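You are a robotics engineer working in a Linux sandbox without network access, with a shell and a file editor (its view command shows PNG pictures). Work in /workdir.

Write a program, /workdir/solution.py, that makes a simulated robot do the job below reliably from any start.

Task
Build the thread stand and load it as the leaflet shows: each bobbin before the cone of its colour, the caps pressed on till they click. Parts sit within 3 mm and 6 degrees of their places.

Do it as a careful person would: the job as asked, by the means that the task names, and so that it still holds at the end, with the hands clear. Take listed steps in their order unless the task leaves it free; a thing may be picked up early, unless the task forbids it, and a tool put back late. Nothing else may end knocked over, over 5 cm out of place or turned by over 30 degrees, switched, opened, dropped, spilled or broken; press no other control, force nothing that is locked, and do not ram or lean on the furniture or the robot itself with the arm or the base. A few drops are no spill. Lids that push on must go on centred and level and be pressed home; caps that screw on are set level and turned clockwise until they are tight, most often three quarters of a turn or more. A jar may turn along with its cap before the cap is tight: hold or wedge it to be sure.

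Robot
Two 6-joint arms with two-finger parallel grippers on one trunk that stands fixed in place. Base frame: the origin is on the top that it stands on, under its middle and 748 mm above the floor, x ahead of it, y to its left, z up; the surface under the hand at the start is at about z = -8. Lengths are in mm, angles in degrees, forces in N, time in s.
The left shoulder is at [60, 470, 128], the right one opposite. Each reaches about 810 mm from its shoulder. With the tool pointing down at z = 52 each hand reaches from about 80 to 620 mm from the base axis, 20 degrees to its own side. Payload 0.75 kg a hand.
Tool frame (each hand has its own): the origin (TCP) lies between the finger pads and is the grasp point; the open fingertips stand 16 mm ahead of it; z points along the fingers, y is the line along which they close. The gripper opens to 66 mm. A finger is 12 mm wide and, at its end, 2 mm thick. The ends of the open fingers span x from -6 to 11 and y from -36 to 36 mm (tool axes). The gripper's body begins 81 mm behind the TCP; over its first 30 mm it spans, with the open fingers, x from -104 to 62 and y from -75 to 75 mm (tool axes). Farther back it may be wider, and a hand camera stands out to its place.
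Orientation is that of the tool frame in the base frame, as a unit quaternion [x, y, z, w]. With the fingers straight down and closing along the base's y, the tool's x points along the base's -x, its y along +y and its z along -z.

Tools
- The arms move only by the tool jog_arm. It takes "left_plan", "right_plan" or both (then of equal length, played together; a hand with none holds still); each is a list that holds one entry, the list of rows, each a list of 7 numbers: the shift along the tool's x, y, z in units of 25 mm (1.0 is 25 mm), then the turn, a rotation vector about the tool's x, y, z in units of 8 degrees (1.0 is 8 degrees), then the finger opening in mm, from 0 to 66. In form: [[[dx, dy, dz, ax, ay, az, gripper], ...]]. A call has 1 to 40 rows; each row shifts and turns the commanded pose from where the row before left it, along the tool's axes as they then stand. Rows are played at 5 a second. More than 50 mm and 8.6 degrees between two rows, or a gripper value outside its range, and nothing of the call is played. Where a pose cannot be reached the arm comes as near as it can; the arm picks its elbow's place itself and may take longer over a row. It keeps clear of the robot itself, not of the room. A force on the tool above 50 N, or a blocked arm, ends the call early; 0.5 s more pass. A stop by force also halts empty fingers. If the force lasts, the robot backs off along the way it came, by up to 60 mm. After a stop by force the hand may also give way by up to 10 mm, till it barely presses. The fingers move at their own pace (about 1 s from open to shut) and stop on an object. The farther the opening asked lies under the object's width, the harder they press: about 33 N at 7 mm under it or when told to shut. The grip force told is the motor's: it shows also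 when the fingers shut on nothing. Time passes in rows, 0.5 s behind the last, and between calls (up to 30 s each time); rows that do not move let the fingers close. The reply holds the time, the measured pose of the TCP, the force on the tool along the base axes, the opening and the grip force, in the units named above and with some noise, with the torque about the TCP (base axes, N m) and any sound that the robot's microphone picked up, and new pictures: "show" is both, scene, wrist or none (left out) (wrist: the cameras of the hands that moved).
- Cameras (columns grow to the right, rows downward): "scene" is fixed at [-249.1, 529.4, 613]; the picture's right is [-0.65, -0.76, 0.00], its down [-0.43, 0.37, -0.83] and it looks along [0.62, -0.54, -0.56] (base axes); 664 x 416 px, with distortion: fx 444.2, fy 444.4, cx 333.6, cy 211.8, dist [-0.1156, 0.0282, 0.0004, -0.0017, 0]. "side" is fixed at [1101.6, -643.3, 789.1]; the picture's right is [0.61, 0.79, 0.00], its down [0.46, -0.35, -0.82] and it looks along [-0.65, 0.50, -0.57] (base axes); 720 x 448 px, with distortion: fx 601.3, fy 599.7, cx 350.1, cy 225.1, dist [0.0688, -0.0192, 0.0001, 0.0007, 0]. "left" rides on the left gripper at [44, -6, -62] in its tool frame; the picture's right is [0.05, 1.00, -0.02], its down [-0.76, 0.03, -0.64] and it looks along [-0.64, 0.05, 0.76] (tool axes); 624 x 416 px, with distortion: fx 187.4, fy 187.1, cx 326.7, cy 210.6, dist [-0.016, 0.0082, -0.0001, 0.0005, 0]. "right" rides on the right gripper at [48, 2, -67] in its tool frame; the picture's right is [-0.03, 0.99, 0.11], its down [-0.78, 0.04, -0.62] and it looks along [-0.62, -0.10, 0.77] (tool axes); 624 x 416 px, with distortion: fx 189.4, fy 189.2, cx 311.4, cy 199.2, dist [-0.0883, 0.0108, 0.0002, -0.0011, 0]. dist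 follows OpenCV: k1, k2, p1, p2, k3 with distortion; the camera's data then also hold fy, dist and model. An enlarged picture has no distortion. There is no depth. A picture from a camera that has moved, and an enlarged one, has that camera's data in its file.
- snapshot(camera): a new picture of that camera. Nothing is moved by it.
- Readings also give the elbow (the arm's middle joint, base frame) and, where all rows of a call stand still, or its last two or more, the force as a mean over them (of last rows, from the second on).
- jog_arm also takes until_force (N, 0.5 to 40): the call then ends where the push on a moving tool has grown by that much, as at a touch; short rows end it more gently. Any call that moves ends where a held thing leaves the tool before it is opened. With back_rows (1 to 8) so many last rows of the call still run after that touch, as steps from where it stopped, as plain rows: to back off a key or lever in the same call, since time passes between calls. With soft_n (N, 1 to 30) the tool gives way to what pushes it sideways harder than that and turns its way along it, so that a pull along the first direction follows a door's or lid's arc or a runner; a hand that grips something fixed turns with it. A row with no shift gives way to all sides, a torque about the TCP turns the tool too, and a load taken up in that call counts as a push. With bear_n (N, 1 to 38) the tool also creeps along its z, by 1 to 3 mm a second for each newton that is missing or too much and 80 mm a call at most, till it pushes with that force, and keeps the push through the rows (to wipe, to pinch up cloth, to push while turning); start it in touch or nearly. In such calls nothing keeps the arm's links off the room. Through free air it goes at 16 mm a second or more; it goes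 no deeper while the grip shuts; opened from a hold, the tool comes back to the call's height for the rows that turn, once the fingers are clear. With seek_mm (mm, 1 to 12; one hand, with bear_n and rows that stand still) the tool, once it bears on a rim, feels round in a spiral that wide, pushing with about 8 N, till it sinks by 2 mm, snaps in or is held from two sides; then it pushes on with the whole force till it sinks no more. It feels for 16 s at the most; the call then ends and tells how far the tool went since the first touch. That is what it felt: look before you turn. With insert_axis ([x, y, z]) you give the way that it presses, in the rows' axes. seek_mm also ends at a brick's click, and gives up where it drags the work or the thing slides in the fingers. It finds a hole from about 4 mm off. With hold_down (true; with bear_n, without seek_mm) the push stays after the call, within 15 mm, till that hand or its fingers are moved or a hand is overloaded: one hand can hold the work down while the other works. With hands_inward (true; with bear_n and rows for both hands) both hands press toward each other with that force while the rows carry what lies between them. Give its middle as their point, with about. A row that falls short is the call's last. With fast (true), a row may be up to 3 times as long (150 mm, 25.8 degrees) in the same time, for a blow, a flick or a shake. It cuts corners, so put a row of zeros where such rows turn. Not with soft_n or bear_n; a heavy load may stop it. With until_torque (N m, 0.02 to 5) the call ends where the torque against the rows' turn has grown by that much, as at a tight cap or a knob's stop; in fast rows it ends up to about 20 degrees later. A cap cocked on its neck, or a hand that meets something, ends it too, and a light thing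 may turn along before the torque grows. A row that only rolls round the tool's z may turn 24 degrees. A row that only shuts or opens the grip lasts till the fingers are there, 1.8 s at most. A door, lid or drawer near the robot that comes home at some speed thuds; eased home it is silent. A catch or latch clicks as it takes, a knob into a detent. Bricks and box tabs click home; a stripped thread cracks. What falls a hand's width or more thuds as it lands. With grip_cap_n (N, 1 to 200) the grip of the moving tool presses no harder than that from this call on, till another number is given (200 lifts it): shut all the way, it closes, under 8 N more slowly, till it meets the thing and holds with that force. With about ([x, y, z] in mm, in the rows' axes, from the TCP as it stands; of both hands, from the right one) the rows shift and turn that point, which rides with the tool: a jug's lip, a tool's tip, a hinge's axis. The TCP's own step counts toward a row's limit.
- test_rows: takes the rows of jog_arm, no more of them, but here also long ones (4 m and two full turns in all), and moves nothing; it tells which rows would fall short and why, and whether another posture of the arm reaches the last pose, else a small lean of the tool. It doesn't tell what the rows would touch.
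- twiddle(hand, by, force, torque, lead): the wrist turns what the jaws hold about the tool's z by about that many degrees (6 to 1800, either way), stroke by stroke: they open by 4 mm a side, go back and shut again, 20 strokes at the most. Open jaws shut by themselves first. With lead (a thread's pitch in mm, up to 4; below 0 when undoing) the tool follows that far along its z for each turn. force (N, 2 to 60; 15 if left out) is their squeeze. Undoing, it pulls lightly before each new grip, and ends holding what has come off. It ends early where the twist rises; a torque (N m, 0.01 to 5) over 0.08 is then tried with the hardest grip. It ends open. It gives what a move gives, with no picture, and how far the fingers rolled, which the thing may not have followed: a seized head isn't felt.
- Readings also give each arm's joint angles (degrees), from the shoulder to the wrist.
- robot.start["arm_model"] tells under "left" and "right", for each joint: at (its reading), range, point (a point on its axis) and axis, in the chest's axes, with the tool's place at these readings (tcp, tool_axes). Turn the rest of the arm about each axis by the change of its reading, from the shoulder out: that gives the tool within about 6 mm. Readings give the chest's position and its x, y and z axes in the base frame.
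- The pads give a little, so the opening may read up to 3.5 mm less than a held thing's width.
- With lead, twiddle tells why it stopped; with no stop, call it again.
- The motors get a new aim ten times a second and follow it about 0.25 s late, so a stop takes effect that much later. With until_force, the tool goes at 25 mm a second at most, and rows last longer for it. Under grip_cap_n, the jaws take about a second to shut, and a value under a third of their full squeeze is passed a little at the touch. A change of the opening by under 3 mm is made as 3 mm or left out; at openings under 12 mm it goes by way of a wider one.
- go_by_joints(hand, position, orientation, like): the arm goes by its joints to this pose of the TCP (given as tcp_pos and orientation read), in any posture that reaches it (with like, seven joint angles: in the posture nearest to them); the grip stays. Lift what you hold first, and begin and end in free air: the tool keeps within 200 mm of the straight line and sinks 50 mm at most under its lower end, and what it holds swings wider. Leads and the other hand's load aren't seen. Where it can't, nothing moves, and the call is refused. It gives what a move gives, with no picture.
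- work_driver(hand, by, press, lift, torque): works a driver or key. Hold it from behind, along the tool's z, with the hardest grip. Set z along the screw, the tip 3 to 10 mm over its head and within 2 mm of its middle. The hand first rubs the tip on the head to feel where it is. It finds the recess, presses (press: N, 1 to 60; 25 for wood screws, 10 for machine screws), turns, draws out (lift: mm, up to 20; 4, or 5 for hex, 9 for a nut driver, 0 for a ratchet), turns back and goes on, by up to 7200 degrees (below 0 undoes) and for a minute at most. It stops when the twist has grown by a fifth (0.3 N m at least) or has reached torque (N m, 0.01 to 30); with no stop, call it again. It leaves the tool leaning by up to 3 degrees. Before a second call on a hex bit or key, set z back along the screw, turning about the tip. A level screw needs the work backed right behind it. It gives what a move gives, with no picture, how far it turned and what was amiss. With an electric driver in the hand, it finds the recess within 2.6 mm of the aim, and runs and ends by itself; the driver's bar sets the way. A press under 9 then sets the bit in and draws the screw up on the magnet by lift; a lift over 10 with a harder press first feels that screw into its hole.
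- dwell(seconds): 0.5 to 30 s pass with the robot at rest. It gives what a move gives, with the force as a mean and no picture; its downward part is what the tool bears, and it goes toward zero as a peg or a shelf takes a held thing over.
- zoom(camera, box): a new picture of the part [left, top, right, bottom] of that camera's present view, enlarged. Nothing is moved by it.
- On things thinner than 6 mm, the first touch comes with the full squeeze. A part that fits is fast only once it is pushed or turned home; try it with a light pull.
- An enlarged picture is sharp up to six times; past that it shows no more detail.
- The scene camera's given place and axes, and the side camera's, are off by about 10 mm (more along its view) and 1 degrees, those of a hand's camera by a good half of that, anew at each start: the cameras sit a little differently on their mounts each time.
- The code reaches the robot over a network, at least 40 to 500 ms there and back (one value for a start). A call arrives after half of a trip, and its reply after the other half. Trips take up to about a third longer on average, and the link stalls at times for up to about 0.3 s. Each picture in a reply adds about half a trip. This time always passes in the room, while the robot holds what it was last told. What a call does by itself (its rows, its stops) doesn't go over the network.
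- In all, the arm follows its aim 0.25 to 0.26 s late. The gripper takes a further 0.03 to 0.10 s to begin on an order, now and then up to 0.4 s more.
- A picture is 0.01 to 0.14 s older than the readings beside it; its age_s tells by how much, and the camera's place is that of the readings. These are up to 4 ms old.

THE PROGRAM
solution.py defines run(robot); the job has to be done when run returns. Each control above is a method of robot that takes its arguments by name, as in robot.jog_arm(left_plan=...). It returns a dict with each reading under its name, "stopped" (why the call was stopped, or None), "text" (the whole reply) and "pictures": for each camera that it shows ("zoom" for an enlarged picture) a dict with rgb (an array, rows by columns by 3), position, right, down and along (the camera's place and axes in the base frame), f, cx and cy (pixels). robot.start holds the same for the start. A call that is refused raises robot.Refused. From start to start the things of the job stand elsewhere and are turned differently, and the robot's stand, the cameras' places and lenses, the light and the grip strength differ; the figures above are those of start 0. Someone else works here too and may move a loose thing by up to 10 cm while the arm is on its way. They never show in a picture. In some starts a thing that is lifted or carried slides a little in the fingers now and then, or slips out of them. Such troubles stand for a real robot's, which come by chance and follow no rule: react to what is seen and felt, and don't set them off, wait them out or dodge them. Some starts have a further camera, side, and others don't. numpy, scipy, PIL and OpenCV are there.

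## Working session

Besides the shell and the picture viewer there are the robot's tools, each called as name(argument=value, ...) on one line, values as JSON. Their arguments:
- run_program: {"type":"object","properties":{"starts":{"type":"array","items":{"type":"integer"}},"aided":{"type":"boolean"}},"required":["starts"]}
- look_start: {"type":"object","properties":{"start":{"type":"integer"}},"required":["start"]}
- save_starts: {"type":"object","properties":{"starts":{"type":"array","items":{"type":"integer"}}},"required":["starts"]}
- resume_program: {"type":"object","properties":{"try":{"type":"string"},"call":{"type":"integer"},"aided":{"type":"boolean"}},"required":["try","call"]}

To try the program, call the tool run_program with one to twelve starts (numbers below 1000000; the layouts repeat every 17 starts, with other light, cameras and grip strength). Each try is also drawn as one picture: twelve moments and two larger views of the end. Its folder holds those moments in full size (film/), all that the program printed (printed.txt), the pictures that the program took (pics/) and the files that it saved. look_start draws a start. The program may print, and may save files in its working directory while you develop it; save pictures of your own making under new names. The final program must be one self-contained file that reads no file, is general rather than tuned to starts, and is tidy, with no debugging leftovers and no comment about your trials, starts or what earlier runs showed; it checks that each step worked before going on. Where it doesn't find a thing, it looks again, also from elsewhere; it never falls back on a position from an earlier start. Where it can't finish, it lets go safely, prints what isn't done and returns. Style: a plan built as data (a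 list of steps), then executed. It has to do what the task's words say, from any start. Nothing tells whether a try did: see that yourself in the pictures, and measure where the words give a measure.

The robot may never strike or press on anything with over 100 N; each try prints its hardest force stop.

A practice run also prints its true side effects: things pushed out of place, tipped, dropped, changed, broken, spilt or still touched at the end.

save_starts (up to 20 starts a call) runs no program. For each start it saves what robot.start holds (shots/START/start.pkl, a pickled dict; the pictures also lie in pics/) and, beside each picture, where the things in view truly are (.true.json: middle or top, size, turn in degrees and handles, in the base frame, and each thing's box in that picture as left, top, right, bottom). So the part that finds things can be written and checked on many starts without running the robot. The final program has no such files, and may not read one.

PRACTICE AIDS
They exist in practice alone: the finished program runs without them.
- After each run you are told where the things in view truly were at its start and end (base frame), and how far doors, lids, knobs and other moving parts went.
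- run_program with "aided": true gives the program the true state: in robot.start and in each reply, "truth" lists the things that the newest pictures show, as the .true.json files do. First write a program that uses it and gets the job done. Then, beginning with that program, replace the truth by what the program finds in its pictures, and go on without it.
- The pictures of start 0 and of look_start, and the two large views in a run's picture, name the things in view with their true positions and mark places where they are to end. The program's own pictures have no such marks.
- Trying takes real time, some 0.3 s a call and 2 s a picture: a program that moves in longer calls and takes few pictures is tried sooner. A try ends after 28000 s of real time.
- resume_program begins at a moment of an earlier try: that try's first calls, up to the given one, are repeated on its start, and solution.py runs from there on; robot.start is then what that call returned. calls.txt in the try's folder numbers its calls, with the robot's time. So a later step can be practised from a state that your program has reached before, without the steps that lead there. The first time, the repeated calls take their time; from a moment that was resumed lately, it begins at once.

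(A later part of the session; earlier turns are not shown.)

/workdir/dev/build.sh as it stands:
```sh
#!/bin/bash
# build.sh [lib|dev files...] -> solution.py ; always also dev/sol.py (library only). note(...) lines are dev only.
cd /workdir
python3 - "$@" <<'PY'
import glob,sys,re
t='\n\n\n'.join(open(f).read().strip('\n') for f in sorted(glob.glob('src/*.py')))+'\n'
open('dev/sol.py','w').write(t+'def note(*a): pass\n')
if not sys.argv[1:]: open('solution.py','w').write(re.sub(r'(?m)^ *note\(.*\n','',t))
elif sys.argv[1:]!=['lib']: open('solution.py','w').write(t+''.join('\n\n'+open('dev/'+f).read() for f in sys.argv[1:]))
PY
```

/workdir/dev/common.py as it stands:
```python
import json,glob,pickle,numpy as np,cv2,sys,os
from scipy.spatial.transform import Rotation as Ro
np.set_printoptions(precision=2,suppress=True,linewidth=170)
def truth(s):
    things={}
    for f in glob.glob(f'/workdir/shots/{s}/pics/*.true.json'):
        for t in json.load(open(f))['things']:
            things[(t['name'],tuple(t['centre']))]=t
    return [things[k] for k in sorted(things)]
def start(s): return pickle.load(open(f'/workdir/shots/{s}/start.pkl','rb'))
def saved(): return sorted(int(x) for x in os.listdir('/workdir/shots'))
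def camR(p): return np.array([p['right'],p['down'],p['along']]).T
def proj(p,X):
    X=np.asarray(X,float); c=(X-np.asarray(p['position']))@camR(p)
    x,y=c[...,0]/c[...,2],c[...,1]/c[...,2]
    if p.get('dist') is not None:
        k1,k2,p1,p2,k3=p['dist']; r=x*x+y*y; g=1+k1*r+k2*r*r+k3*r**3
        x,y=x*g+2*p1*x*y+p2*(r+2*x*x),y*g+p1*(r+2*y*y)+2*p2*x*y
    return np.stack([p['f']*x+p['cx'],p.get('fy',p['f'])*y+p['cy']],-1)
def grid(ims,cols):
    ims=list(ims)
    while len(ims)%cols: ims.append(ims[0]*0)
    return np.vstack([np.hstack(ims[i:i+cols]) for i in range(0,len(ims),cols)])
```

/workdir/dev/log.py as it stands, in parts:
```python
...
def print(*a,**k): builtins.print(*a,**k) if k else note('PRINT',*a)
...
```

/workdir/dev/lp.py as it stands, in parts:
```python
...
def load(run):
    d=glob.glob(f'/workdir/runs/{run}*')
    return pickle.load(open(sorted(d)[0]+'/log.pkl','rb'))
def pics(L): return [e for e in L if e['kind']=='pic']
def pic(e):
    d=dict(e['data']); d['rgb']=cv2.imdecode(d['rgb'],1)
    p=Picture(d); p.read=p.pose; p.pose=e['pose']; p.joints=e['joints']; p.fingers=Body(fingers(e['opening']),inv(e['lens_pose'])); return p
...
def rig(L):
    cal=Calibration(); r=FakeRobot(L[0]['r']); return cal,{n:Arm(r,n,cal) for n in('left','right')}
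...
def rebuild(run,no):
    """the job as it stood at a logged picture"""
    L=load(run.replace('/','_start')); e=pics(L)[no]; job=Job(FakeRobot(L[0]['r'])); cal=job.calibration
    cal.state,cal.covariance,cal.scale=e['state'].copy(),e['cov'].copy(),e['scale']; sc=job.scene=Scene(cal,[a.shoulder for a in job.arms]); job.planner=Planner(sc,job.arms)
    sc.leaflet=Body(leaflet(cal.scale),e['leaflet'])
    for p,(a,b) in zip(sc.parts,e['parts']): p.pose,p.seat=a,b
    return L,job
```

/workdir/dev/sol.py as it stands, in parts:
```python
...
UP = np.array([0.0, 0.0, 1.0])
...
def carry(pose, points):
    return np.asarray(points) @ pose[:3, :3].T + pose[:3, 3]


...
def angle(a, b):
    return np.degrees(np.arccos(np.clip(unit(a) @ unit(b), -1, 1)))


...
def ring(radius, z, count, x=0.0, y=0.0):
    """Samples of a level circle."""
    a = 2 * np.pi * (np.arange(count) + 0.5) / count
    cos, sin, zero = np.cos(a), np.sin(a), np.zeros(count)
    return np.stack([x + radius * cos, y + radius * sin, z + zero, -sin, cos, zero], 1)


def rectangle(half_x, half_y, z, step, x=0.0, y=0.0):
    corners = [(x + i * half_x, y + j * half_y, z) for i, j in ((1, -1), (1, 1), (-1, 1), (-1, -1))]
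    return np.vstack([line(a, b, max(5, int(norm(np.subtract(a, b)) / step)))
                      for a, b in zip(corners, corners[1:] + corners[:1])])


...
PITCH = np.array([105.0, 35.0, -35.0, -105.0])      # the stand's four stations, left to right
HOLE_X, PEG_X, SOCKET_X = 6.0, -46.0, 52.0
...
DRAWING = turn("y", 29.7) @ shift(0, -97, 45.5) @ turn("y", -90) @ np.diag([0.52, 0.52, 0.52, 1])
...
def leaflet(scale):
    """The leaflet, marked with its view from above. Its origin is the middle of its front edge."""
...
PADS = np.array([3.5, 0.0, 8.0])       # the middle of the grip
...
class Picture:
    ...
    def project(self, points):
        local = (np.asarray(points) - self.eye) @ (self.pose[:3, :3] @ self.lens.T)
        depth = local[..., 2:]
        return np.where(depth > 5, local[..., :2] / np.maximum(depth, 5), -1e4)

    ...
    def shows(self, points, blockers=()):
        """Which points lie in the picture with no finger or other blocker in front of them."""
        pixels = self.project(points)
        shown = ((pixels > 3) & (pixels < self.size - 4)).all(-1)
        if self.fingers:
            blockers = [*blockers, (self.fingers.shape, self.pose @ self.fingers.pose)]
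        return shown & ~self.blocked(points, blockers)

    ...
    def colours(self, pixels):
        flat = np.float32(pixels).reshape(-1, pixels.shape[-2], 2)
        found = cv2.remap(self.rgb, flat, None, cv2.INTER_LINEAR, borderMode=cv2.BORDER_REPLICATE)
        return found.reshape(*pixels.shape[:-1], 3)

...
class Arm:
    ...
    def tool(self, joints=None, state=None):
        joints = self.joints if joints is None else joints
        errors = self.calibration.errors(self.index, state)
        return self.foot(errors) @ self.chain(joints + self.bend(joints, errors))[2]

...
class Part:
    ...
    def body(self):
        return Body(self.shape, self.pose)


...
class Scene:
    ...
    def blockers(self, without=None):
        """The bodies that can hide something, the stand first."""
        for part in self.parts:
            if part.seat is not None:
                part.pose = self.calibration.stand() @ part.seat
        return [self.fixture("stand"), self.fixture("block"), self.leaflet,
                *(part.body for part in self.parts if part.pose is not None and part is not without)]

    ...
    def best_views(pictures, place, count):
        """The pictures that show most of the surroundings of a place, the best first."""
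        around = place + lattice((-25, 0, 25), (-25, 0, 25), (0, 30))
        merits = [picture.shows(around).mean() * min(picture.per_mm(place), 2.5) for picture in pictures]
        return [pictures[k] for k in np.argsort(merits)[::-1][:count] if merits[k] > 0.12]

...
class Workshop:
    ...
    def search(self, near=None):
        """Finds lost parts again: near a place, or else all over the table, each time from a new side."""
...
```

View /tmp/a.png

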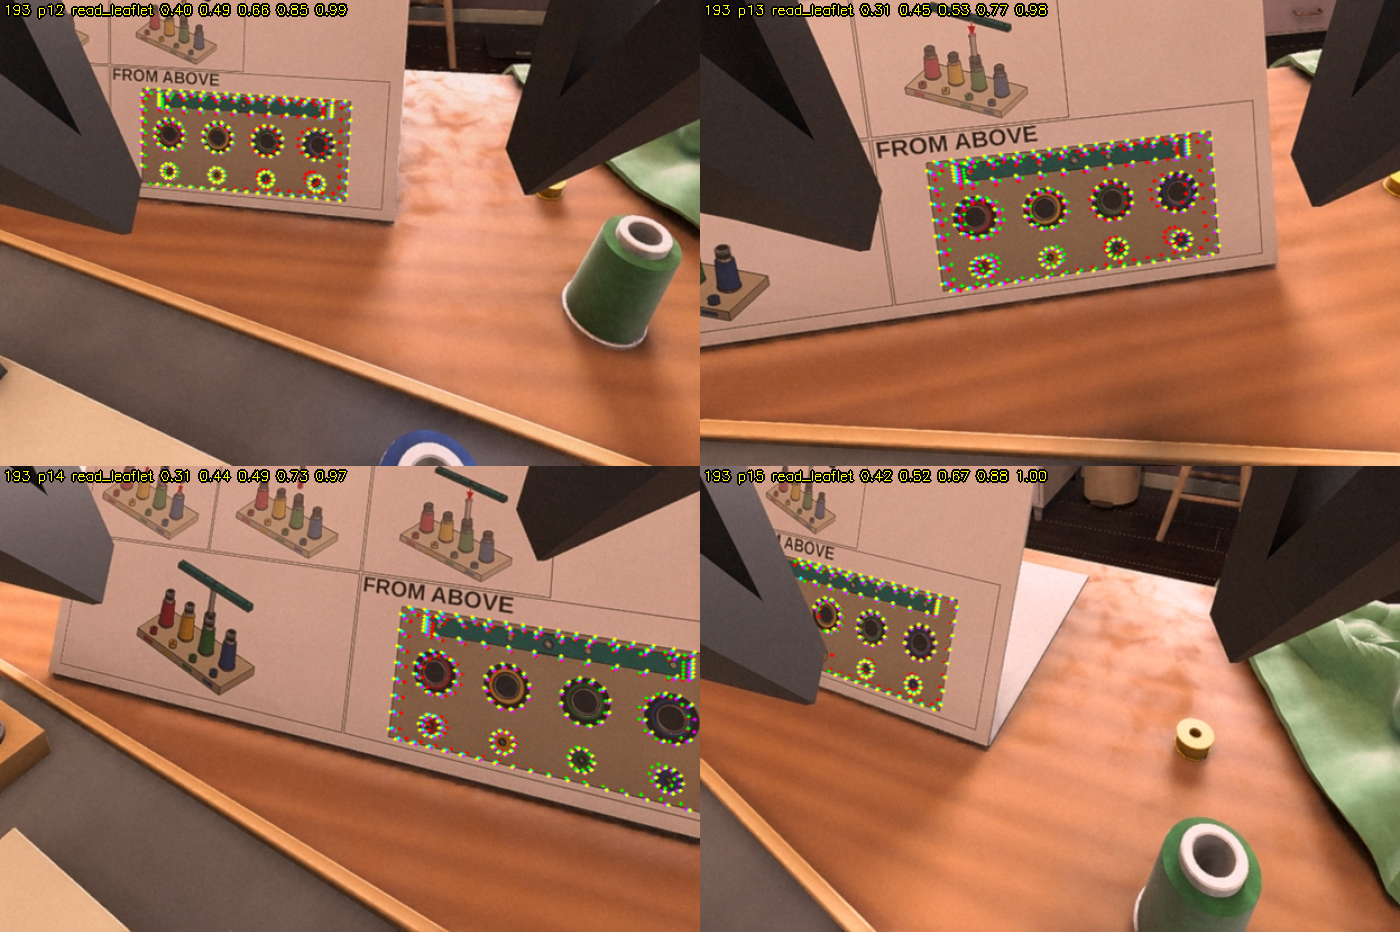

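```bash
cd /workdir && awk '/pick grey cap/{n++} n>=3' runs/027_start194/o.txt | awk '/pick steel/{exit} 1' | cut -c1-130; grep inspect runs/027_start194/o.txt | grep cap; awk '/pick teal/{n++} n>=1' runs/027_start192/o.txt | cut -c1-150
```

```text
[582 p107] pick grey cap left 0.01 0.81 [0.1 -0.2 0.3] tilt 5.00 True
[583 p107]       off [0.0 -0.1 -1.2]
[584 p107]       off [0.1 -0.1 1.0]
[585 p107]   at [-0.3 -0.0 0.3]
[590 p109]   load 0.88 81 [0.1 0.2 1.0 0.0 -0.1 0.0]
[590 p109]   target 0.89 0 [0.7 0.3 0.2] stand True [-0.0 -0.5 -0.0]
[596 p109]     poise 5 1.07 [0.2 0.0] [-2.3 3.4 -0.7] 2.10
[599 p109]   peck [-0.6 0.5 -7.5] -2.20 1.93
[604 p110]   load 0.86 83 [-0.1 0.2 0.1 0.1 0.4 0.0]
[604 p110]   miss [0.4 -0.7 1.5] 2.77
[604 p110]    press 0 5.20 [0.4 -0.7 1.5]
[606 p110]   home [1.0 -1.0 1.9] False
[608 p111]   free [2.0 -1.0 -1.0] 0.59
[611 p112]   sits grey cap None 0.90 [0.6 0.4 1.9 0.3 0.0 -0.0]
[620 p112]     poise 6 2.97 [0.2 -0.2] [-2.8 2.3 -0.6] 0.90
[624 p112]       push 10.80 [-0.1 0.2 -0.2]
[625 p112]    !! ['heard: snap']
[625 p112]       push 16.10 [-0.2 -0.5 -1.1]
[625 p112]    press 36 16.10 [-0.2 -0.5 -1.1]
[628 p112]   click_home 36 True
[630 p113] pick grey cap left 0.09 0.90 [0.7 -1.1 2.5] tilt 5.00 False
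[631 p113]       off [0.3 -1.4 0.9]
[632 p113]       off [0.3 0.0 -0.1]
[633 p113]   at [-0.5 0.3 0.4]
[638 p115]   load 0.87 74 [1.0 0.5 1.4 0.3 -0.5 -0.0]
[638 p115]   target 0.80 0 [0.6 -0.3 0.3] stand True [-0.0 -0.4 0.0]
[644 p115]     poise 5 2.85 [0.3 0.3] [-2.1 2.6 -0.7] 1.80
[647 p115]   peck [0.5 -0.9 -1.5] 4.20 2.06
[648 p115]   wiggle [-0.7 -0.2 -7.2] -1.20 2.88
[653 p116]   load 0.88 74 [-0.1 -0.2 0.1 -0.0 0.7 -0.0]
[653 p116]   miss [-0.1 -0.3 0.5] 3.96
[653 p116]    press 0 5.60 [-0.1 -0.3 0.5]
[655 p116]   home [0.0 -0.3 0.2] False
[657 p117]   free [1.0 -1.0 -1.0] 0.57
[660 p118]   sits grey cap None 0.87 [0.4 -0.1 0.4 0.2 -0.0 0.0]
[666 p118]     poise 3 3.70 [0.2 -0.4] [0.6 0.4 0.8] 1.50
[670 p118]       push 12.00 [-0.0 -0.2 -0.2]
[671 p118]       push 16.60 [0.0 -0.4 -0.3]
[672 p118]       push 20.90 [0.1 -0.2 -0.3]
[673 p118]       push 24.00 [-0.0 -0.4 -0.4]
[674 p118]       push 31.00 [0.2 -0.5 -0.6]
[675 p118]       push 32.60 [-0.2 0.1 -0.6]
[676 p118]       push 38.70 [-0.2 -0.0 -0.7]
[676 p118]    press 36 38.70 [-0.2 -0.0 -0.7]
[679 p118]   click_home 36 False
[684 p118]     poise 2 2.17 [0.4 -0.1] [-0.8 1.1 0.3] 1.90
[687 p118]       push 9.30 [0.0 -0.4 -0.1]
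[688 p118]       push 14.90 [0.1 -0.4 -0.2]
[689 p118]       push 18.10 [-0.1 -0.2 -0.3]
[690 p118]       push 21.50 [-0.1 -0.3 -0.4]
[691 p118]       push 26.70 [-0.1 -0.4 -0.5]
[692 p118]       push 31.40 [-0.2 -0.5 -0.5]
[693 p118]       push 34.50 [-0.4 -0.1 -0.6]
[694 p118]       push 39.30 [-0.3 0.1 -0.7]
[695 p118]       push 41.70 [-0.3 -0.1 -0.7]
[695 p118]    press 42 41.70 [-0.3 -0.1 -0.7]
[698 p118]   click_home 42 False
[703 p118]     poise 2 3.98 [0.4 -0.1] [-1.2 2.3 -0.1] 2.50
[708 p118]       push 13.30 [0.5 -0.8 -0.1]
[709 p118]       push 18.60 [0.3 -1.0 -0.3]
[710 p118]       push 23.20 [-0.2 -0.2 -0.4]
[711 p118]       push 29.80 [0.1 -0.6 -0.5]
[712 p118]       push 29.60 [-0.2 -0.2 -0.5]
[713 p118]       push 33.30 [-0.3 -0.4 -0.6]
[714 p118]       push 42.50 [0.1 -0.5 -0.5]
[714 p118]    press 42 42.50 [0.1 -0.5 -0.5]
[717 p118]   click_home 42 False
[719 p119]    leaning 0.72 0.67 1.19
[783 p130] inspect grey cap 0.84 [1.2 -0.6 -0.1 0.1 0.2 -0.0]
[783 p130] inspect grey cap 0.73 [0.9 -1.0 -0.1 0.1 0.0 -0.0]
[783 p130] inspect grey cap 0.79 [1.5 -0.3 -0.1 -0.1 -0.2 0.0]
[783 p130] inspect grey cap 0.80 [0.9 -1.0 -0.1 -0.4 -0.2 0.0]
[649 p120] pick teal bar right 0.17 0.95 [0.4 0.3 0.1] tilt 15.00 True
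[650 p120]       off [0.9 0.2 -0.9]
[651 p120]       off [-0.2 -0.0 -0.2]
[652 p120]   at [1.4 0.8 1.0]
[657 p122]   load 0.92 113 [-0.3 -0.3 2.4 0.3 0.3 0.0]
[657 p122]   target 0.64 0 [0.3 0.4 0.0] stand True [-0.3 -0.8 0.0]
[662 p122]     poise 4 -1.26 [-0.0 -0.6] [2.6 3.0 1.4] 2.10
[664 p122]   peck [-0.1 0.5 -9.3] -4.60 2.56
[667 p123]   load 0.87 114 [-0.2 -0.2 -2.4 -0.0 0.2 -0.2]
[667 p123]   miss [0.6 0.5 -0.9] 2.82
[668 p123]       push 9.20 [-0.3 -0.8 -1.1]
[668 p123]    press 30 9.20 [-0.3 -0.8 -1.1]
[670 p123]   home [0.4 -0.1 -0.8] False
[674 p124]   sits teal bar None 0.82 [0.3 -0.1 -0.3 -0.6 0.1 0.1]
[676 p125] find stand 1.00 [0.1 0.1 0.1 -0.1 -0.2 0.0]
[678 p126] inspect red bobbin 0.00 [-0.0 -0.0 0.0 0.0 0.0 0.0]
[680 p127] find stand 1.00 [-0.1 0.3 0.0 -0.0 -0.1 -0.0]
[682 p128]   sits red bobbin -25 0.94 [-0.6 0.3 1.7 -0.2 0.3 0.0]
[682 p128] inspect yellow bobbin 0.85 [0.5 1.7 -0.1 -0.1 -0.1 0.0]
[682 p128] inspect green bobbin 0.86 [0.6 1.0 0.1 -0.0 0.2 0.0]
[682 p128] inspect blue bobbin 0.92 [0.7 0.8 0.2 -0.5 0.6 0.0]
[682 p128] inspect red cone 0.78 [1.6 2.6 -0.0 0.1 -0.3 -0.0]
[682 p128] inspect yellow cone 0.86 [2.1 3.2 -0.0 0.5 -0.1 -0.0]
[682 p128] inspect green cone 0.76 [1.8 1.8 -0.1 0.2 0.2 -0.0]
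[682 p128] inspect blue cone 0.79 [3.5 2.6 -0.1 0.1 -0.4 0.0]
[682 p128] inspect grey cap 0.78 [1.6 0.9 0.0 -0.2 -0.2 0.0]
[682 p128] inspect grey cap 0.83 [1.4 0.8 -0.1 0.0 0.0 -0.0]
[682 p128] inspect grey cap 0.84 [1.4 1.4 -0.1 -0.1 0.1 -0.0]
[682 p128] inspect grey cap 0.87 [1.0 1.4 -0.1 -0.3 0.1 -0.0]
[682 p128] inspect steel mast 0.53 [1.2 0.2 0.0 -0.2 -0.5 0.0]
[684 p129] find stand 0.99 [0.0 -0.2 0.0 -0.1 -0.2 0.0]
[686 p130]   sits steel mast -25 0.74 [1.8 1.6 -2.1 0.1 -0.4 0.0]
[686 p130] inspect teal bar 0.91 [-0.5 -0.4 -0.1 -0.4 0.2 -0.4]
[689 p130] PRINT The stand is built and loaded.
[689 p130] end cpu 62 t 1155 mem 315
```

```bash
cd /workdir && grep -E "^(65[0-9]|660) " runs/027_start194/calls.txt; cat > solution.py <<'EOF'
def run(robot):
    def show(r):
        print([l for l in r['text'].split('\n') if not l.startswith(('left_','right_','chest'))])
        t=r.get('truth'); print(str([x for x in (t if isinstance(t,list) else (t or {}).items()) if 'cap' in str(x)])[:900])
    show(robot.start)
    show(robot.snapshot(camera='left'))
    show(robot.dwell(seconds=1))
    show(robot.snapshot(camera='scene'))
EOF
```

```text
650 1246.5 s jog_arm
651 1247.7 s jog_arm
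652 1248.9 s jog_arm
653 1249.1 s zoom
654 1250.7 s jog_arm
655 1251.9 s jog_arm
656 1253.4 s jog_arm
657 1253.6 s zoom
658 1255.1 s jog_arm
659 1257.4 s jog_arm
660 1257.6 s zoom
```

resume_program(try="027_start194", call=653, aided=true)

```text
start 194: the program ran to its end; ended at 1252 s after 3 calls; force stops 0; side effects: wj cap3 is still touched; picture: runs/028_start194/film.png
truly, at the start (base frame, mm): thread stand base middle [339.0, -4.0, 39.0], turned -87.0 degrees; spool pin middle [244.0, 293.0, 9.0], turned -70.0 degrees; red thread cone middle [424.0, -203.0, 29.0], turned -87.0 degrees; red bobbin middle [212.0, -200.0, 3.0], turned 112.0 degrees; spool pin middle [399.0, 264.0, 46.0], turned 72.0 degrees; yellow thread cone middle [349.0, -207.0, 29.0], turned -87.0 degrees; yellow bobbin middle [252.0, -303.0, 3.0], turned 68.0 degrees; spool pin middle [341.0, 199.0, 46.0], turned 4.0 degrees; green thread cone middle [422.0, -266.0, 29.0], turned 172.0 degrees; green bobbin middle [319.0, -330.0, 3.0], turned -5.0 degrees; spool pin middle [402.0, 202.0, 46.0], turned 113.0 degrees; blue thread cone middle [334.0, -292.0, 29.0], turned -68.0 degrees; blue bobbin middle [258.0, -225.0, 3.0], turned -37.0 degrees; mast rod middle [366.0, 320.0, 47.0], turned -133.0 degrees; thread guide bar middle [220.0, -11.0, 5.0], turned -87.0 degrees; spool cap middle [214.0, 317.0, 7.0], turned -97.0 degrees
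truly, at the end (base frame, mm): thread stand base middle [339.0, -4.0, 39.0], turned -87.0 degrees; spool pin middle [340.0, 95.0, 52.0], turned -94.0 degrees; red thread cone middle [341.0, 95.0, 54.0], turned 0.0 degrees; red bobbin middle [290.0, 93.0, 24.0], turned 133.0 degrees; yellow thread cone middle [344.0, 30.0, 54.0], turned -71.0 degrees; yellow bobbin middle [294.0, 27.0, 24.0], turned 94.0 degrees; green thread cone middle [347.0, -38.0, 54.0], turned -161.0 degrees; green bobbin middle [298.0, -39.0, 24.0], turned -1.0 degrees; blue thread cone middle [351.0, -102.0, 54.0], turned -41.0 degrees; blue bobbin middle [301.0, -105.0, 24.0], turned -33.0 degrees; mast rod middle [366.0, 321.0, 47.0], turned -133.0 degrees; thread guide bar middle [220.0, -11.0, 5.0], turned -87.0 degrees; spool cap middle [343.0, 29.0, 95.0], turned -105.0 degrees; spool cap middle [350.0, -103.0, 95.0], turned -5.0 degrees; spool cap middle [340.0, 94.0, 95.0], turned 142.0 degrees; spool cap middle [347.0, -37.0, 95.0], turned -7.0 degrees
['3.44 times; it has an f, cx and cy of its own']
[{'name': 'spool cap', 'centre': [343.0, 29.0, 95.0], 'size': [25.0, 25.0, 18.0], 'yaw': -105.0, 'tilt': 0, 'foot_top_z': [86.0, 104.0]}]
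['taken']
[{'name': 'spool cap', 'centre': [343.0, 29.0, 95.0], 'size': [25.0, 25.0, 18.0], 'yaw': -105.0, 'tilt': 0, 'foot_top_z': [86.0, 104.0]}]
['time: 1251.2']
[{'name': 'spool cap', 'centre': [343.0, 29.0, 95.0], 'size': [25.0, 25.0, 18.0], 'yaw': -105.0, 'tilt': 0, 'foot_top_z': [86.0, 104.0]}]
['taken']
[{'name': 'spool cap', 'centre': [343.0, 29.0, 95.0], 'size': [25.0, 25.0, 18.0], 'yaw': -105.0, 'tilt': 0, 'foot_top_z': [86.0, 104.0]}, {'name': 'spool cap', 'centre': [350.0, -103.0, 95.0], 'size': [25.0, 25.0, 18.0], 'yaw': -5.0, 'tilt': 0, 'foot_top_z': [86.0, 104.0]}]
```

```bash
cd /workdir && cat > solution.py <<'EOF'
def run(robot):
    for k in range(14):
        r=robot.jog_arm(left_plan=[[[0,0,-0.04,0,0,0,0]]*2])
        print(r['left_tcp_pos'],r['left_contact_force'],r['left_width'],[l for l in r['text'].split('\n') if not l.startswith(('left_','right_','chest','time'))])
EOF
```

```text
(no output)
```

resume_program(try="027_start194", call=653, aided=true)

```text
start 194: the program ran to its end; ended at 1265 s after 14 calls; force stops 0; side effects: wj cap3 is still touched; picture: runs/029_start194/film.png
truly, at the start (base frame, mm): thread stand base middle [339.0, -4.0, 39.0], turned -87.0 degrees; spool pin middle [244.0, 293.0, 9.0], turned -70.0 degrees; red thread cone middle [424.0, -203.0, 29.0], turned -87.0 degrees; red bobbin middle [212.0, -200.0, 3.0], turned 112.0 degrees; spool pin middle [399.0, 264.0, 46.0], turned 72.0 degrees; yellow thread cone middle [349.0, -207.0, 29.0], turned -87.0 degrees; yellow bobbin middle [252.0, -303.0, 3.0], turned 68.0 degrees; spool pin middle [341.0, 199.0, 46.0], turned 4.0 degrees; green thread cone middle [422.0, -266.0, 29.0], turned 172.0 degrees; green bobbin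 middle [319.0, -330.0, 3.0], turned -5.0 degrees; spool pin middle [402.0, 202.0, 46.0], turned 113.0 degrees; blue thread cone middle [334.0, -292.0, 29.0], turned -68.0 degrees; blue bobbin middle [258.0, -225.0, 3.0], turned -37.0 degrees; mast rod middle [366.0, 320.0, 47.0], turned -133.0 degrees; thread guide bar middle [220.0, -11.0, 5.0], turned -87.0 degrees; spool cap middle [214.0, 317.0, 7.0], turned -97.0 degrees
truly, at the end (base frame, mm): thread stand base middle [339.0, -4.0, 39.0], turned -87.0 degrees; spool pin middle [339.0, 95.0, 70.0], turned -93.0 degrees; red thread cone middle [340.0, 96.0, 72.0], turned 0.0 degrees; red bobbin middle [290.0, 93.0, 24.0], turned 133.0 degrees; yellow thread cone middle [344.0, 30.0, 54.0], turned -71.0 degrees; yellow bobbin middle [294.0, 27.0, 24.0], turned 94.0 degrees; green thread cone middle [347.0, -38.0, 54.0], turned -161.0 degrees; green bobbin middle [298.0, -39.0, 24.0], turned -1.0 degrees; blue thread cone middle [351.0, -102.0, 54.0], turned -41.0 degrees; blue bobbin middle [301.0, -105.0, 24.0], turned -33.0 degrees; mast rod middle [366.0, 321.0, 47.0], turned -133.0 degrees; thread guide bar middle [220.0, -11.0, 5.0], turned -87.0 degrees; spool cap middle [343.0, 29.0, 95.0], turned -105.0 degrees; spool cap middle [350.0, -103.0, 95.0], turned -5.0 degrees; spool cap middle [340.0, 94.0, 113.0], turned 142.0 degrees; spool cap middle [347.0, -37.0, 95.0], turned -7.0 degrees
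[340.3, 84.7, 101.0] [-2.7, 3.1, 5.1] 23.4 ["left joints allow a turn about the tool's z of: [170.0, -170.0]"]
[340.2, 84.9, 101.0] [-2.7, 3.3, 2.5] 23.4 ["left joints allow a turn about the tool's z of: [170.0, -170.0]"]
[339.6, 85.4, 101.0] [-2.7, 2.2, 0.0] 23.4 ["left joints allow a turn about the tool's z of: [170.0, -170.0]"]
[339.6, 85.4, 101.1] [-1.8, 3.6, -0.2] 23.4 ["left joints allow a turn about the tool's z of: [170.0, -170.0]"]
[339.5, 85.6, 101.5] [-3.1, 3.8, -2.2] 23.4 ["left joints allow a turn about the tool's z of: [170.0, -170.0]"]
[339.5, 85.8, 103.9] [-3.4, 4.9, -1.3] 23.4 ["left joints allow a turn about the tool's z of: [170.0, -170.0]"]
[339.7, 85.7, 105.7] [-3.1, 5.0, -2.2] 23.4 ["left joints allow a turn about the tool's z of: [170.0, -170.0]"]
[339.6, 85.5, 107.5] [-3.4, 4.6, -2.5] 23.4 ["left joints allow a turn about the tool's z of: [170.0, -170.0]"]
[339.9, 85.5, 109.3] [-3.7, 5.0, -1.9] 23.4 ["left joints allow a turn about the tool's z of: [170.0, -170.0]"]
[340.6, 84.8, 112.3] [-3.3, 4.8, -2.7] 23.4 ["left joints allow a turn about the tool's z of: [170.0, -170.0]"]
[340.1, 84.8, 114.7] [-3.9, 5.2, -1.3] 23.4 ["left joints allow a turn about the tool's z of: [170.0, -170.0]"]
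[340.1, 84.9, 115.0] [-2.6, 5.0, -2.2] 23.4 ["left joints allow a turn about the tool's z of: [170.0, -170.0]"]
[340.5, 84.1, 117.6] [-2.9, 4.6, -0.7] 23.4 ["left joints allow a turn about the tool's z of: [170.0, -170.0]"]
[340.6, 84.2, 119.6] [-3.7, 4.8, -1.4] 23.4 ["left joints allow a turn about the tool's z of: [170.0, -170.0]"]
```

```bash
cd /workdir && dev/build.sh log.py; cd dev; python3 - <<'EOF'
from lp import *
import re
np.set_printoptions(precision=1,suppress=True,linewidth=200)
num=lambda s:[float(x) for x in re.findall(r'-?\d+\.?\d*',s)]
S={True:[],False:[]}; T0=[];T1=[]
for d in sorted(glob.glob('/workdir/runs/02[3457]_*')):
    L=load(d.split('/')[-1]); E=pics(L); M={e['call']:e for e in L if e['kind']=='move'}; cal,A=rig(L); cur=None; o=d[-7:]
    for l in open(d+'/o.txt'):
        m=re.match(r'\[(\d+) p(-?\d+)\] +(\S+) ?(.*)',l); c,p,k,r=m.groups(); c=int(c)
        if k=='pick': cur=r.split()[1]
        if cur!='cap': continue
        if k=='home': cl='True' in r
        if k=='sits' and 'cap' in r: S[cl].append(num(r)[3]); o+=' | %.1f%s'%(num(r)[3],'*'*cl)
        if k=='press' and r.startswith('36'):
            cal.state=E[int(p)]['state']; e=M[c]; z=carry(A[e['hand']].tool(e['joints']),PADS+8*UP)[2]-cal.state[2]-90*E[int(p)]['scale']; o+=' (%.1f>%.1f %dN)'%(z-num(r)[4],z,num(r)[1])
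    print(o)
print(np.sort(S[True])); print(np.sort(S[False]))
EOF
```

```text
tart153 | 2.3 (3.3>1.8 16N) | 1.4* | 2.5 (1.1>-0.1 15N) | 2.7 (1.2>-0.1 17N)
tart155 | 2.4 (3.4>2.4 10N) | 2.6 (2.0>0.9 11N) | 3.0 (1.1>0.1 8N) | 2.5 (0.7>0.2 12N)
tart156 | 1.8 (4.1>2.0 22N) | 2.4 (3.5>1.1 29N) | 1.9 (1.4>-0.2 25N) | 2.0 (1.1>-0.2 23N)
tart158 | 2.0 (4.5>2.8 17N) | 2.4 (3.0>1.5 20N) | 2.2 (1.8>0.6 15N) | 2.5 (1.5>0.5 19N)
tart159 | 2.7 (2.9>0.7 25N) | 2.6 (1.2>-0.4 24N) | 2.6 (0.3>-0.9 26N) | 2.5 (0.8>-0.6 25N)
tart161 | 2.6 (2.6>0.9 15N) | 2.5 (1.5>0.0 16N) | 2.7 (1.2>-0.1 17N) | 2.9 (1.1>-0.3 14N)
tart163 | 2.1 (3.5>1.5 17N) | 2.5 (1.8>0.5 16N) | 2.8 (1.0>-0.6 22N) | 2.1 (1.2>-0.3 19N)
tart164 | 2.1 (3.8>2.0 29N) | 2.1 (2.5>0.5 27N) | 2.2 (1.6>0.2 23N) | 2.2 (1.7>0.5 22N)
_start0 | 2.3 (3.7>2.2 9N) | 1.3* | 2.6 (-0.1>-0.1 5N) | 3.0 (0.9>-0.2 9N)
tart126 | 2.6 (3.6>1.8 16N) | 2.8 (2.2>0.7 13N) | 2.9 (0.9>-0.3 17N) | 2.7 (1.0>-0.3 18N)
tart165 | 2.3 (3.5>1.6 32N) | 2.2 (2.0>0.7 21N) | 2.4 (1.3>0.0 26N) | 2.8 (1.4>0.0 26N)
tart168 | 2.1 (1.7>0.1 20N) | 2.1 (0.7>-0.9 23N) | 2.2 (0.7>-0.6 22N) | 2.2 (1.2>-0.5 23N)
tart171 | 2.0 (2.6>2.6 7N) | 2.3 (2.4>1.2 15N) | 2.3 (1.3>0.3 6N) | 2.5 (1.1>0.2 10N)
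tart174 | 2.3 (3.7>2.4 12N) | 2.6 (2.0>0.9 12N) | 2.7 (1.4>0.3 15N) | 2.5 (1.4>0.1 16N)
tart177 | 2.0 (4.3>2.2 28N) | 2.1 (3.2>1.5 19N) | 2.1 (1.5>0.2 18N) | 1.6 (2.1>0.3 24N)
tart183 | 1.4 (4.1>2.2 18N) | 1.6 (3.0>1.1 15N) | 2.0 (1.8>0.1 27N) | 1.5 (1.3>-0.4 27N)
tart177 | 2.2 (4.5>2.7 21N) | 2.3 (3.5>1.7 24N) | 1.9 (1.8>0.4 17N) | 1.5 (2.2>0.6 22N)
tart179 | 1.8 (4.1>1.8 17N) | 2.3 (2.6>0.6 17N) | 2.3 (0.8>-0.4 13N) | 1.9 (0.5>-0.5 12N)
tart180 | 2.3 (3.9>2.0 11N) | 2.9 (2.6>0.5 15N) | 2.6 (1.2>-0.0 15N) | 2.4 (1.2>0.1 15N)
tart181 | 1.7 (3.2>1.4 16N) | 1.9 (2.2>0.4 29N) | 1.9 (1.2>-0.1 22N)
tart184 | 2.2 (3.1>3.1 3N) | 1.2* | 1.3* | 1.1*
tart185 | 2.5 (2.4>0.7 26N) | 2.9 (0.9>-0.3 22N) | 2.6 (1.1>-0.3 23N) | 2.3 (1.0>-0.1 24N)
tart186 | 2.3 (4.1>2.4 13N) | 2.5 (1.8>1.4 11N) | 3.0 (0.9>-0.1 11N) | 2.5 (0.5>-0.0 9N)
tart190 | 2.1 (4.2>1.9 26N) | 2.6 (2.7>0.9 29N) | 2.7 (1.3>-0.3 25N) | 2.4 (1.0>-0.6 24N)
tart181 | 1.8 (3.4>1.4 27N) | 2.2 (2.2>0.6 26N) | 2.0 (1.4>0.3 22N) | 2.1 (1.9>0.2 18N)
tart187 | 1.7 (3.7>1.0 26N) | 2.1 (2.4>0.6 19N) | 2.1 (1.0>-0.3 23N) | 2.5 (1.2>-0.3 25N)
tart188 | 2.0 (3.9>2.1 24N) | 2.5 (2.8>1.2 25N) | 2.3 (1.5>0.1 29N) | 2.6 (1.4>0.2 25N)
tart189 | 2.3 (3.8>1.5 14N) | 2.7 (2.4>0.4 27N) | 2.6 (1.6>0.1 23N) | 2.8 (1.2>-0.3 24N)
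tart191 | 1.8 (4.1>1.7 30N) | 2.2 (2.5>0.9 22N) | 2.2 (1.3>0.1 26N) | 2.2 (1.6>0.1 21N)
tart192 | 2.2 (4.4>3.0 9N) | 2.3 (2.0>1.8 10N) | 2.3 (0.8>0.3 10N) | 1.4*
tart193
tart194 | 2.2 (4.4>2.5 14N) | 1.9 (3.0>1.3 17N) | 1.9 (1.6>0.5 16N) | 0.4 (1.0>0.3 38N)
[1.1 1.2 1.3 1.3 1.4 1.4]
[0.4 1.4 1.5 1.5 1.6 1.6 1.7 1.7 1.8 1.8 1.8 1.8 1.9 1.9 1.9 1.9 1.9 1.9 1.9 2.  2.  2.  2.  2.  2.  2.  2.1 2.1 2.1 2.1 2.1 2.1 2.1 2.1 2.1 2.1 2.1 2.1 2.2 2.2 2.2 2.2 2.2 2.2 2.2 2.2 2.2 2.2 2.2
 2.2 2.2 2.2 2.3 2.3 2.3 2.3 2.3 2.3 2.3 2.3 2.3 2.3 2.3 2.3 2.3 2.3 2.3 2.3 2.4 2.4 2.4 2.4 2.4 2.4 2.5 2.5 2.5 2.5 2.5 2.5 2.5 2.5 2.5 2.5 2.5 2.5 2.5 2.6 2.6 2.6 2.6 2.6 2.6 2.6 2.6 2.6 2.6 2.6
 2.6 2.7 2.7 2.7 2.7 2.7 2.7 2.7 2.8 2.8 2.8 2.8 2.9 2.9 2.9 2.9 3.  3.  3. ]
```

```bash
cd /workdir/dev; cat > hue.py <<'EOF'
from lp import *
import lp,re
from collections import defaultdict
np.set_printoptions(precision=0,suppress=True,linewidth=220)
ld=lp.load; H=defaultdict(list); S=defaultdict(list); LH=[];LW=[]
def chroma(c):
    c=np.vstack([np.ones((1,3)),c]); ch=c@np.exp(2j*np.pi*np.arange(3)/3)/(c.max(1)+15); return ch[abs(ch)>=np.percentile(abs(ch),85)].mean(),np.median(abs(ch))
for d in sorted(glob.glob('/workdir/runs/02[23457]_*')+glob.glob('/workdir/runs/019_*')):
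    run=d.split('/')[-1]; L=ld(run); E=pics(L); lp.load=lambda r:L
    e=next(e for e in E if e['tag']=='read_leaflet'); P=pic(e)
    sc_=float(re.search(r'leaflet (\d\.\d+)',open(d+'/o.txt').read())[1]); sh=leaflet(min(np.arange(.9,1.08,.015),key=lambda s:abs(s-sc_))); pose=E[e['no']+1]['leaflet']
    col=lambda pts:(lambda q:P.colours(P.project(q))[P.shows(q)])(carry(pose,sh.scale*carry(DRAWING,pts[:,:3])))
    w=np.median(col(rectangle(73,155,0,10)),0); cs=[col(ring(6.5,0,12,PEG_X,y)) for y in PITCH]
    LH.append([np.degrees(np.angle(chroma(c)[0])) for c in cs]); LW.append([np.degrees(np.angle(chroma(c*200/w)[0])) for c in cs]+[100*abs(chroma(c*200/w)[0]) for c in cs])
    if run.endswith('193'): print(w,LH[-1],LW[-1]); continue
    no=next(e['no'] for e in E if e['tag']=='pick'); _,job=rebuild(run,no); sc=job.scene; Ps=[pic(e) for e in E[:no] if e['tag']=='survey']
    for p in sc.parts:
        if p.pose is None: continue
        pts=carry(p.pose,p.shape.inside); v,m=chroma(np.vstack([q.colours(q.project(pts))[q.shows(pts,sc.blockers(p))] for q in sc.best_views(Ps,p.body.middle,2) or Ps[:1]]))
        k=p.colour+' '+p.kind; H[k].append((np.degrees(np.angle(v))+60)%360-60); S[k].append((100*abs(v),100*m))
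print(np.percentile(LH,[0,50,100],axis=0)); print(np.percentile(LW,[0,50,100],axis=0))
for k in H: print(k,np.percentile(H[k],[0,5,50,95,100]),np.percentile(S[k],[0,50,100],axis=0).T.ravel())
EOF
python3 hue.py
```

```text
[194. 146. 127.] [np.float64(2.050594237686984), np.float64(30.123444050883627), np.float64(74.68451036128363), np.float64(-98.1312268451513)] [np.float64(-1.806962549236041), np.float64(43.9788173486631), np.float64(118.97767269130286), np.float64(-133.28531968367366), np.float64(48.86349343236104), np.float64(53.57612777429432), np.float64(29.477793573545746), np.float64(36.375340112184055)]
[[  -6.   30.   75. -143.]
 [   3.   40.  106. -128.]
 [ 124.   47.  129.  -98.]]
[[ -11.   41.  119. -136.    0.   47.   23.   34.]
 [  -1.   45.  129. -132.   50.   56.   29.   38.]
 [ 124.   49.  137. -122.   56.   64.   34.   43.]]
red bobbin [-10.  -5.  -0.   8.  11.] [52. 62. 74. 32. 53. 69.]
yellow bobbin [35. 37. 44. 51. 55.] [44. 62. 73. 12. 48. 65.]
green bobbin [ 99. 100. 118. 131. 135.] [32. 41. 48. 23. 33. 40.]
blue bobbin [219. 220. 226. 233. 237.] [27. 44. 61. 17. 36. 59.]
red cone [-7. -7.  0.  7. 11.] [55. 61. 69. 31. 41. 48.]
yellow cone [40. 40. 44. 51. 56.] [50. 63. 70. 27. 44. 54.]
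green cone [ 92.  98. 113. 128. 134.] [28. 36. 43. 10. 20. 33.]
blue cone [218. 219. 226. 231. 232.] [24. 40. 57. 13. 22. 37.]
grey pin [-47.  -2.  23. 165. 285.] [ 2. 19. 44.  2. 14. 39.]
grey cap [-58.  -1.  23.  89. 294.] [ 4. 17. 32.  3. 12. 30.]
steel mast [22. 24. 29. 39. 41.] [34. 45. 56. 14. 25. 40.]
teal bar [124. 124. 174. 189. 191.] [ 0. 43. 63.  0. 35. 57.]
```

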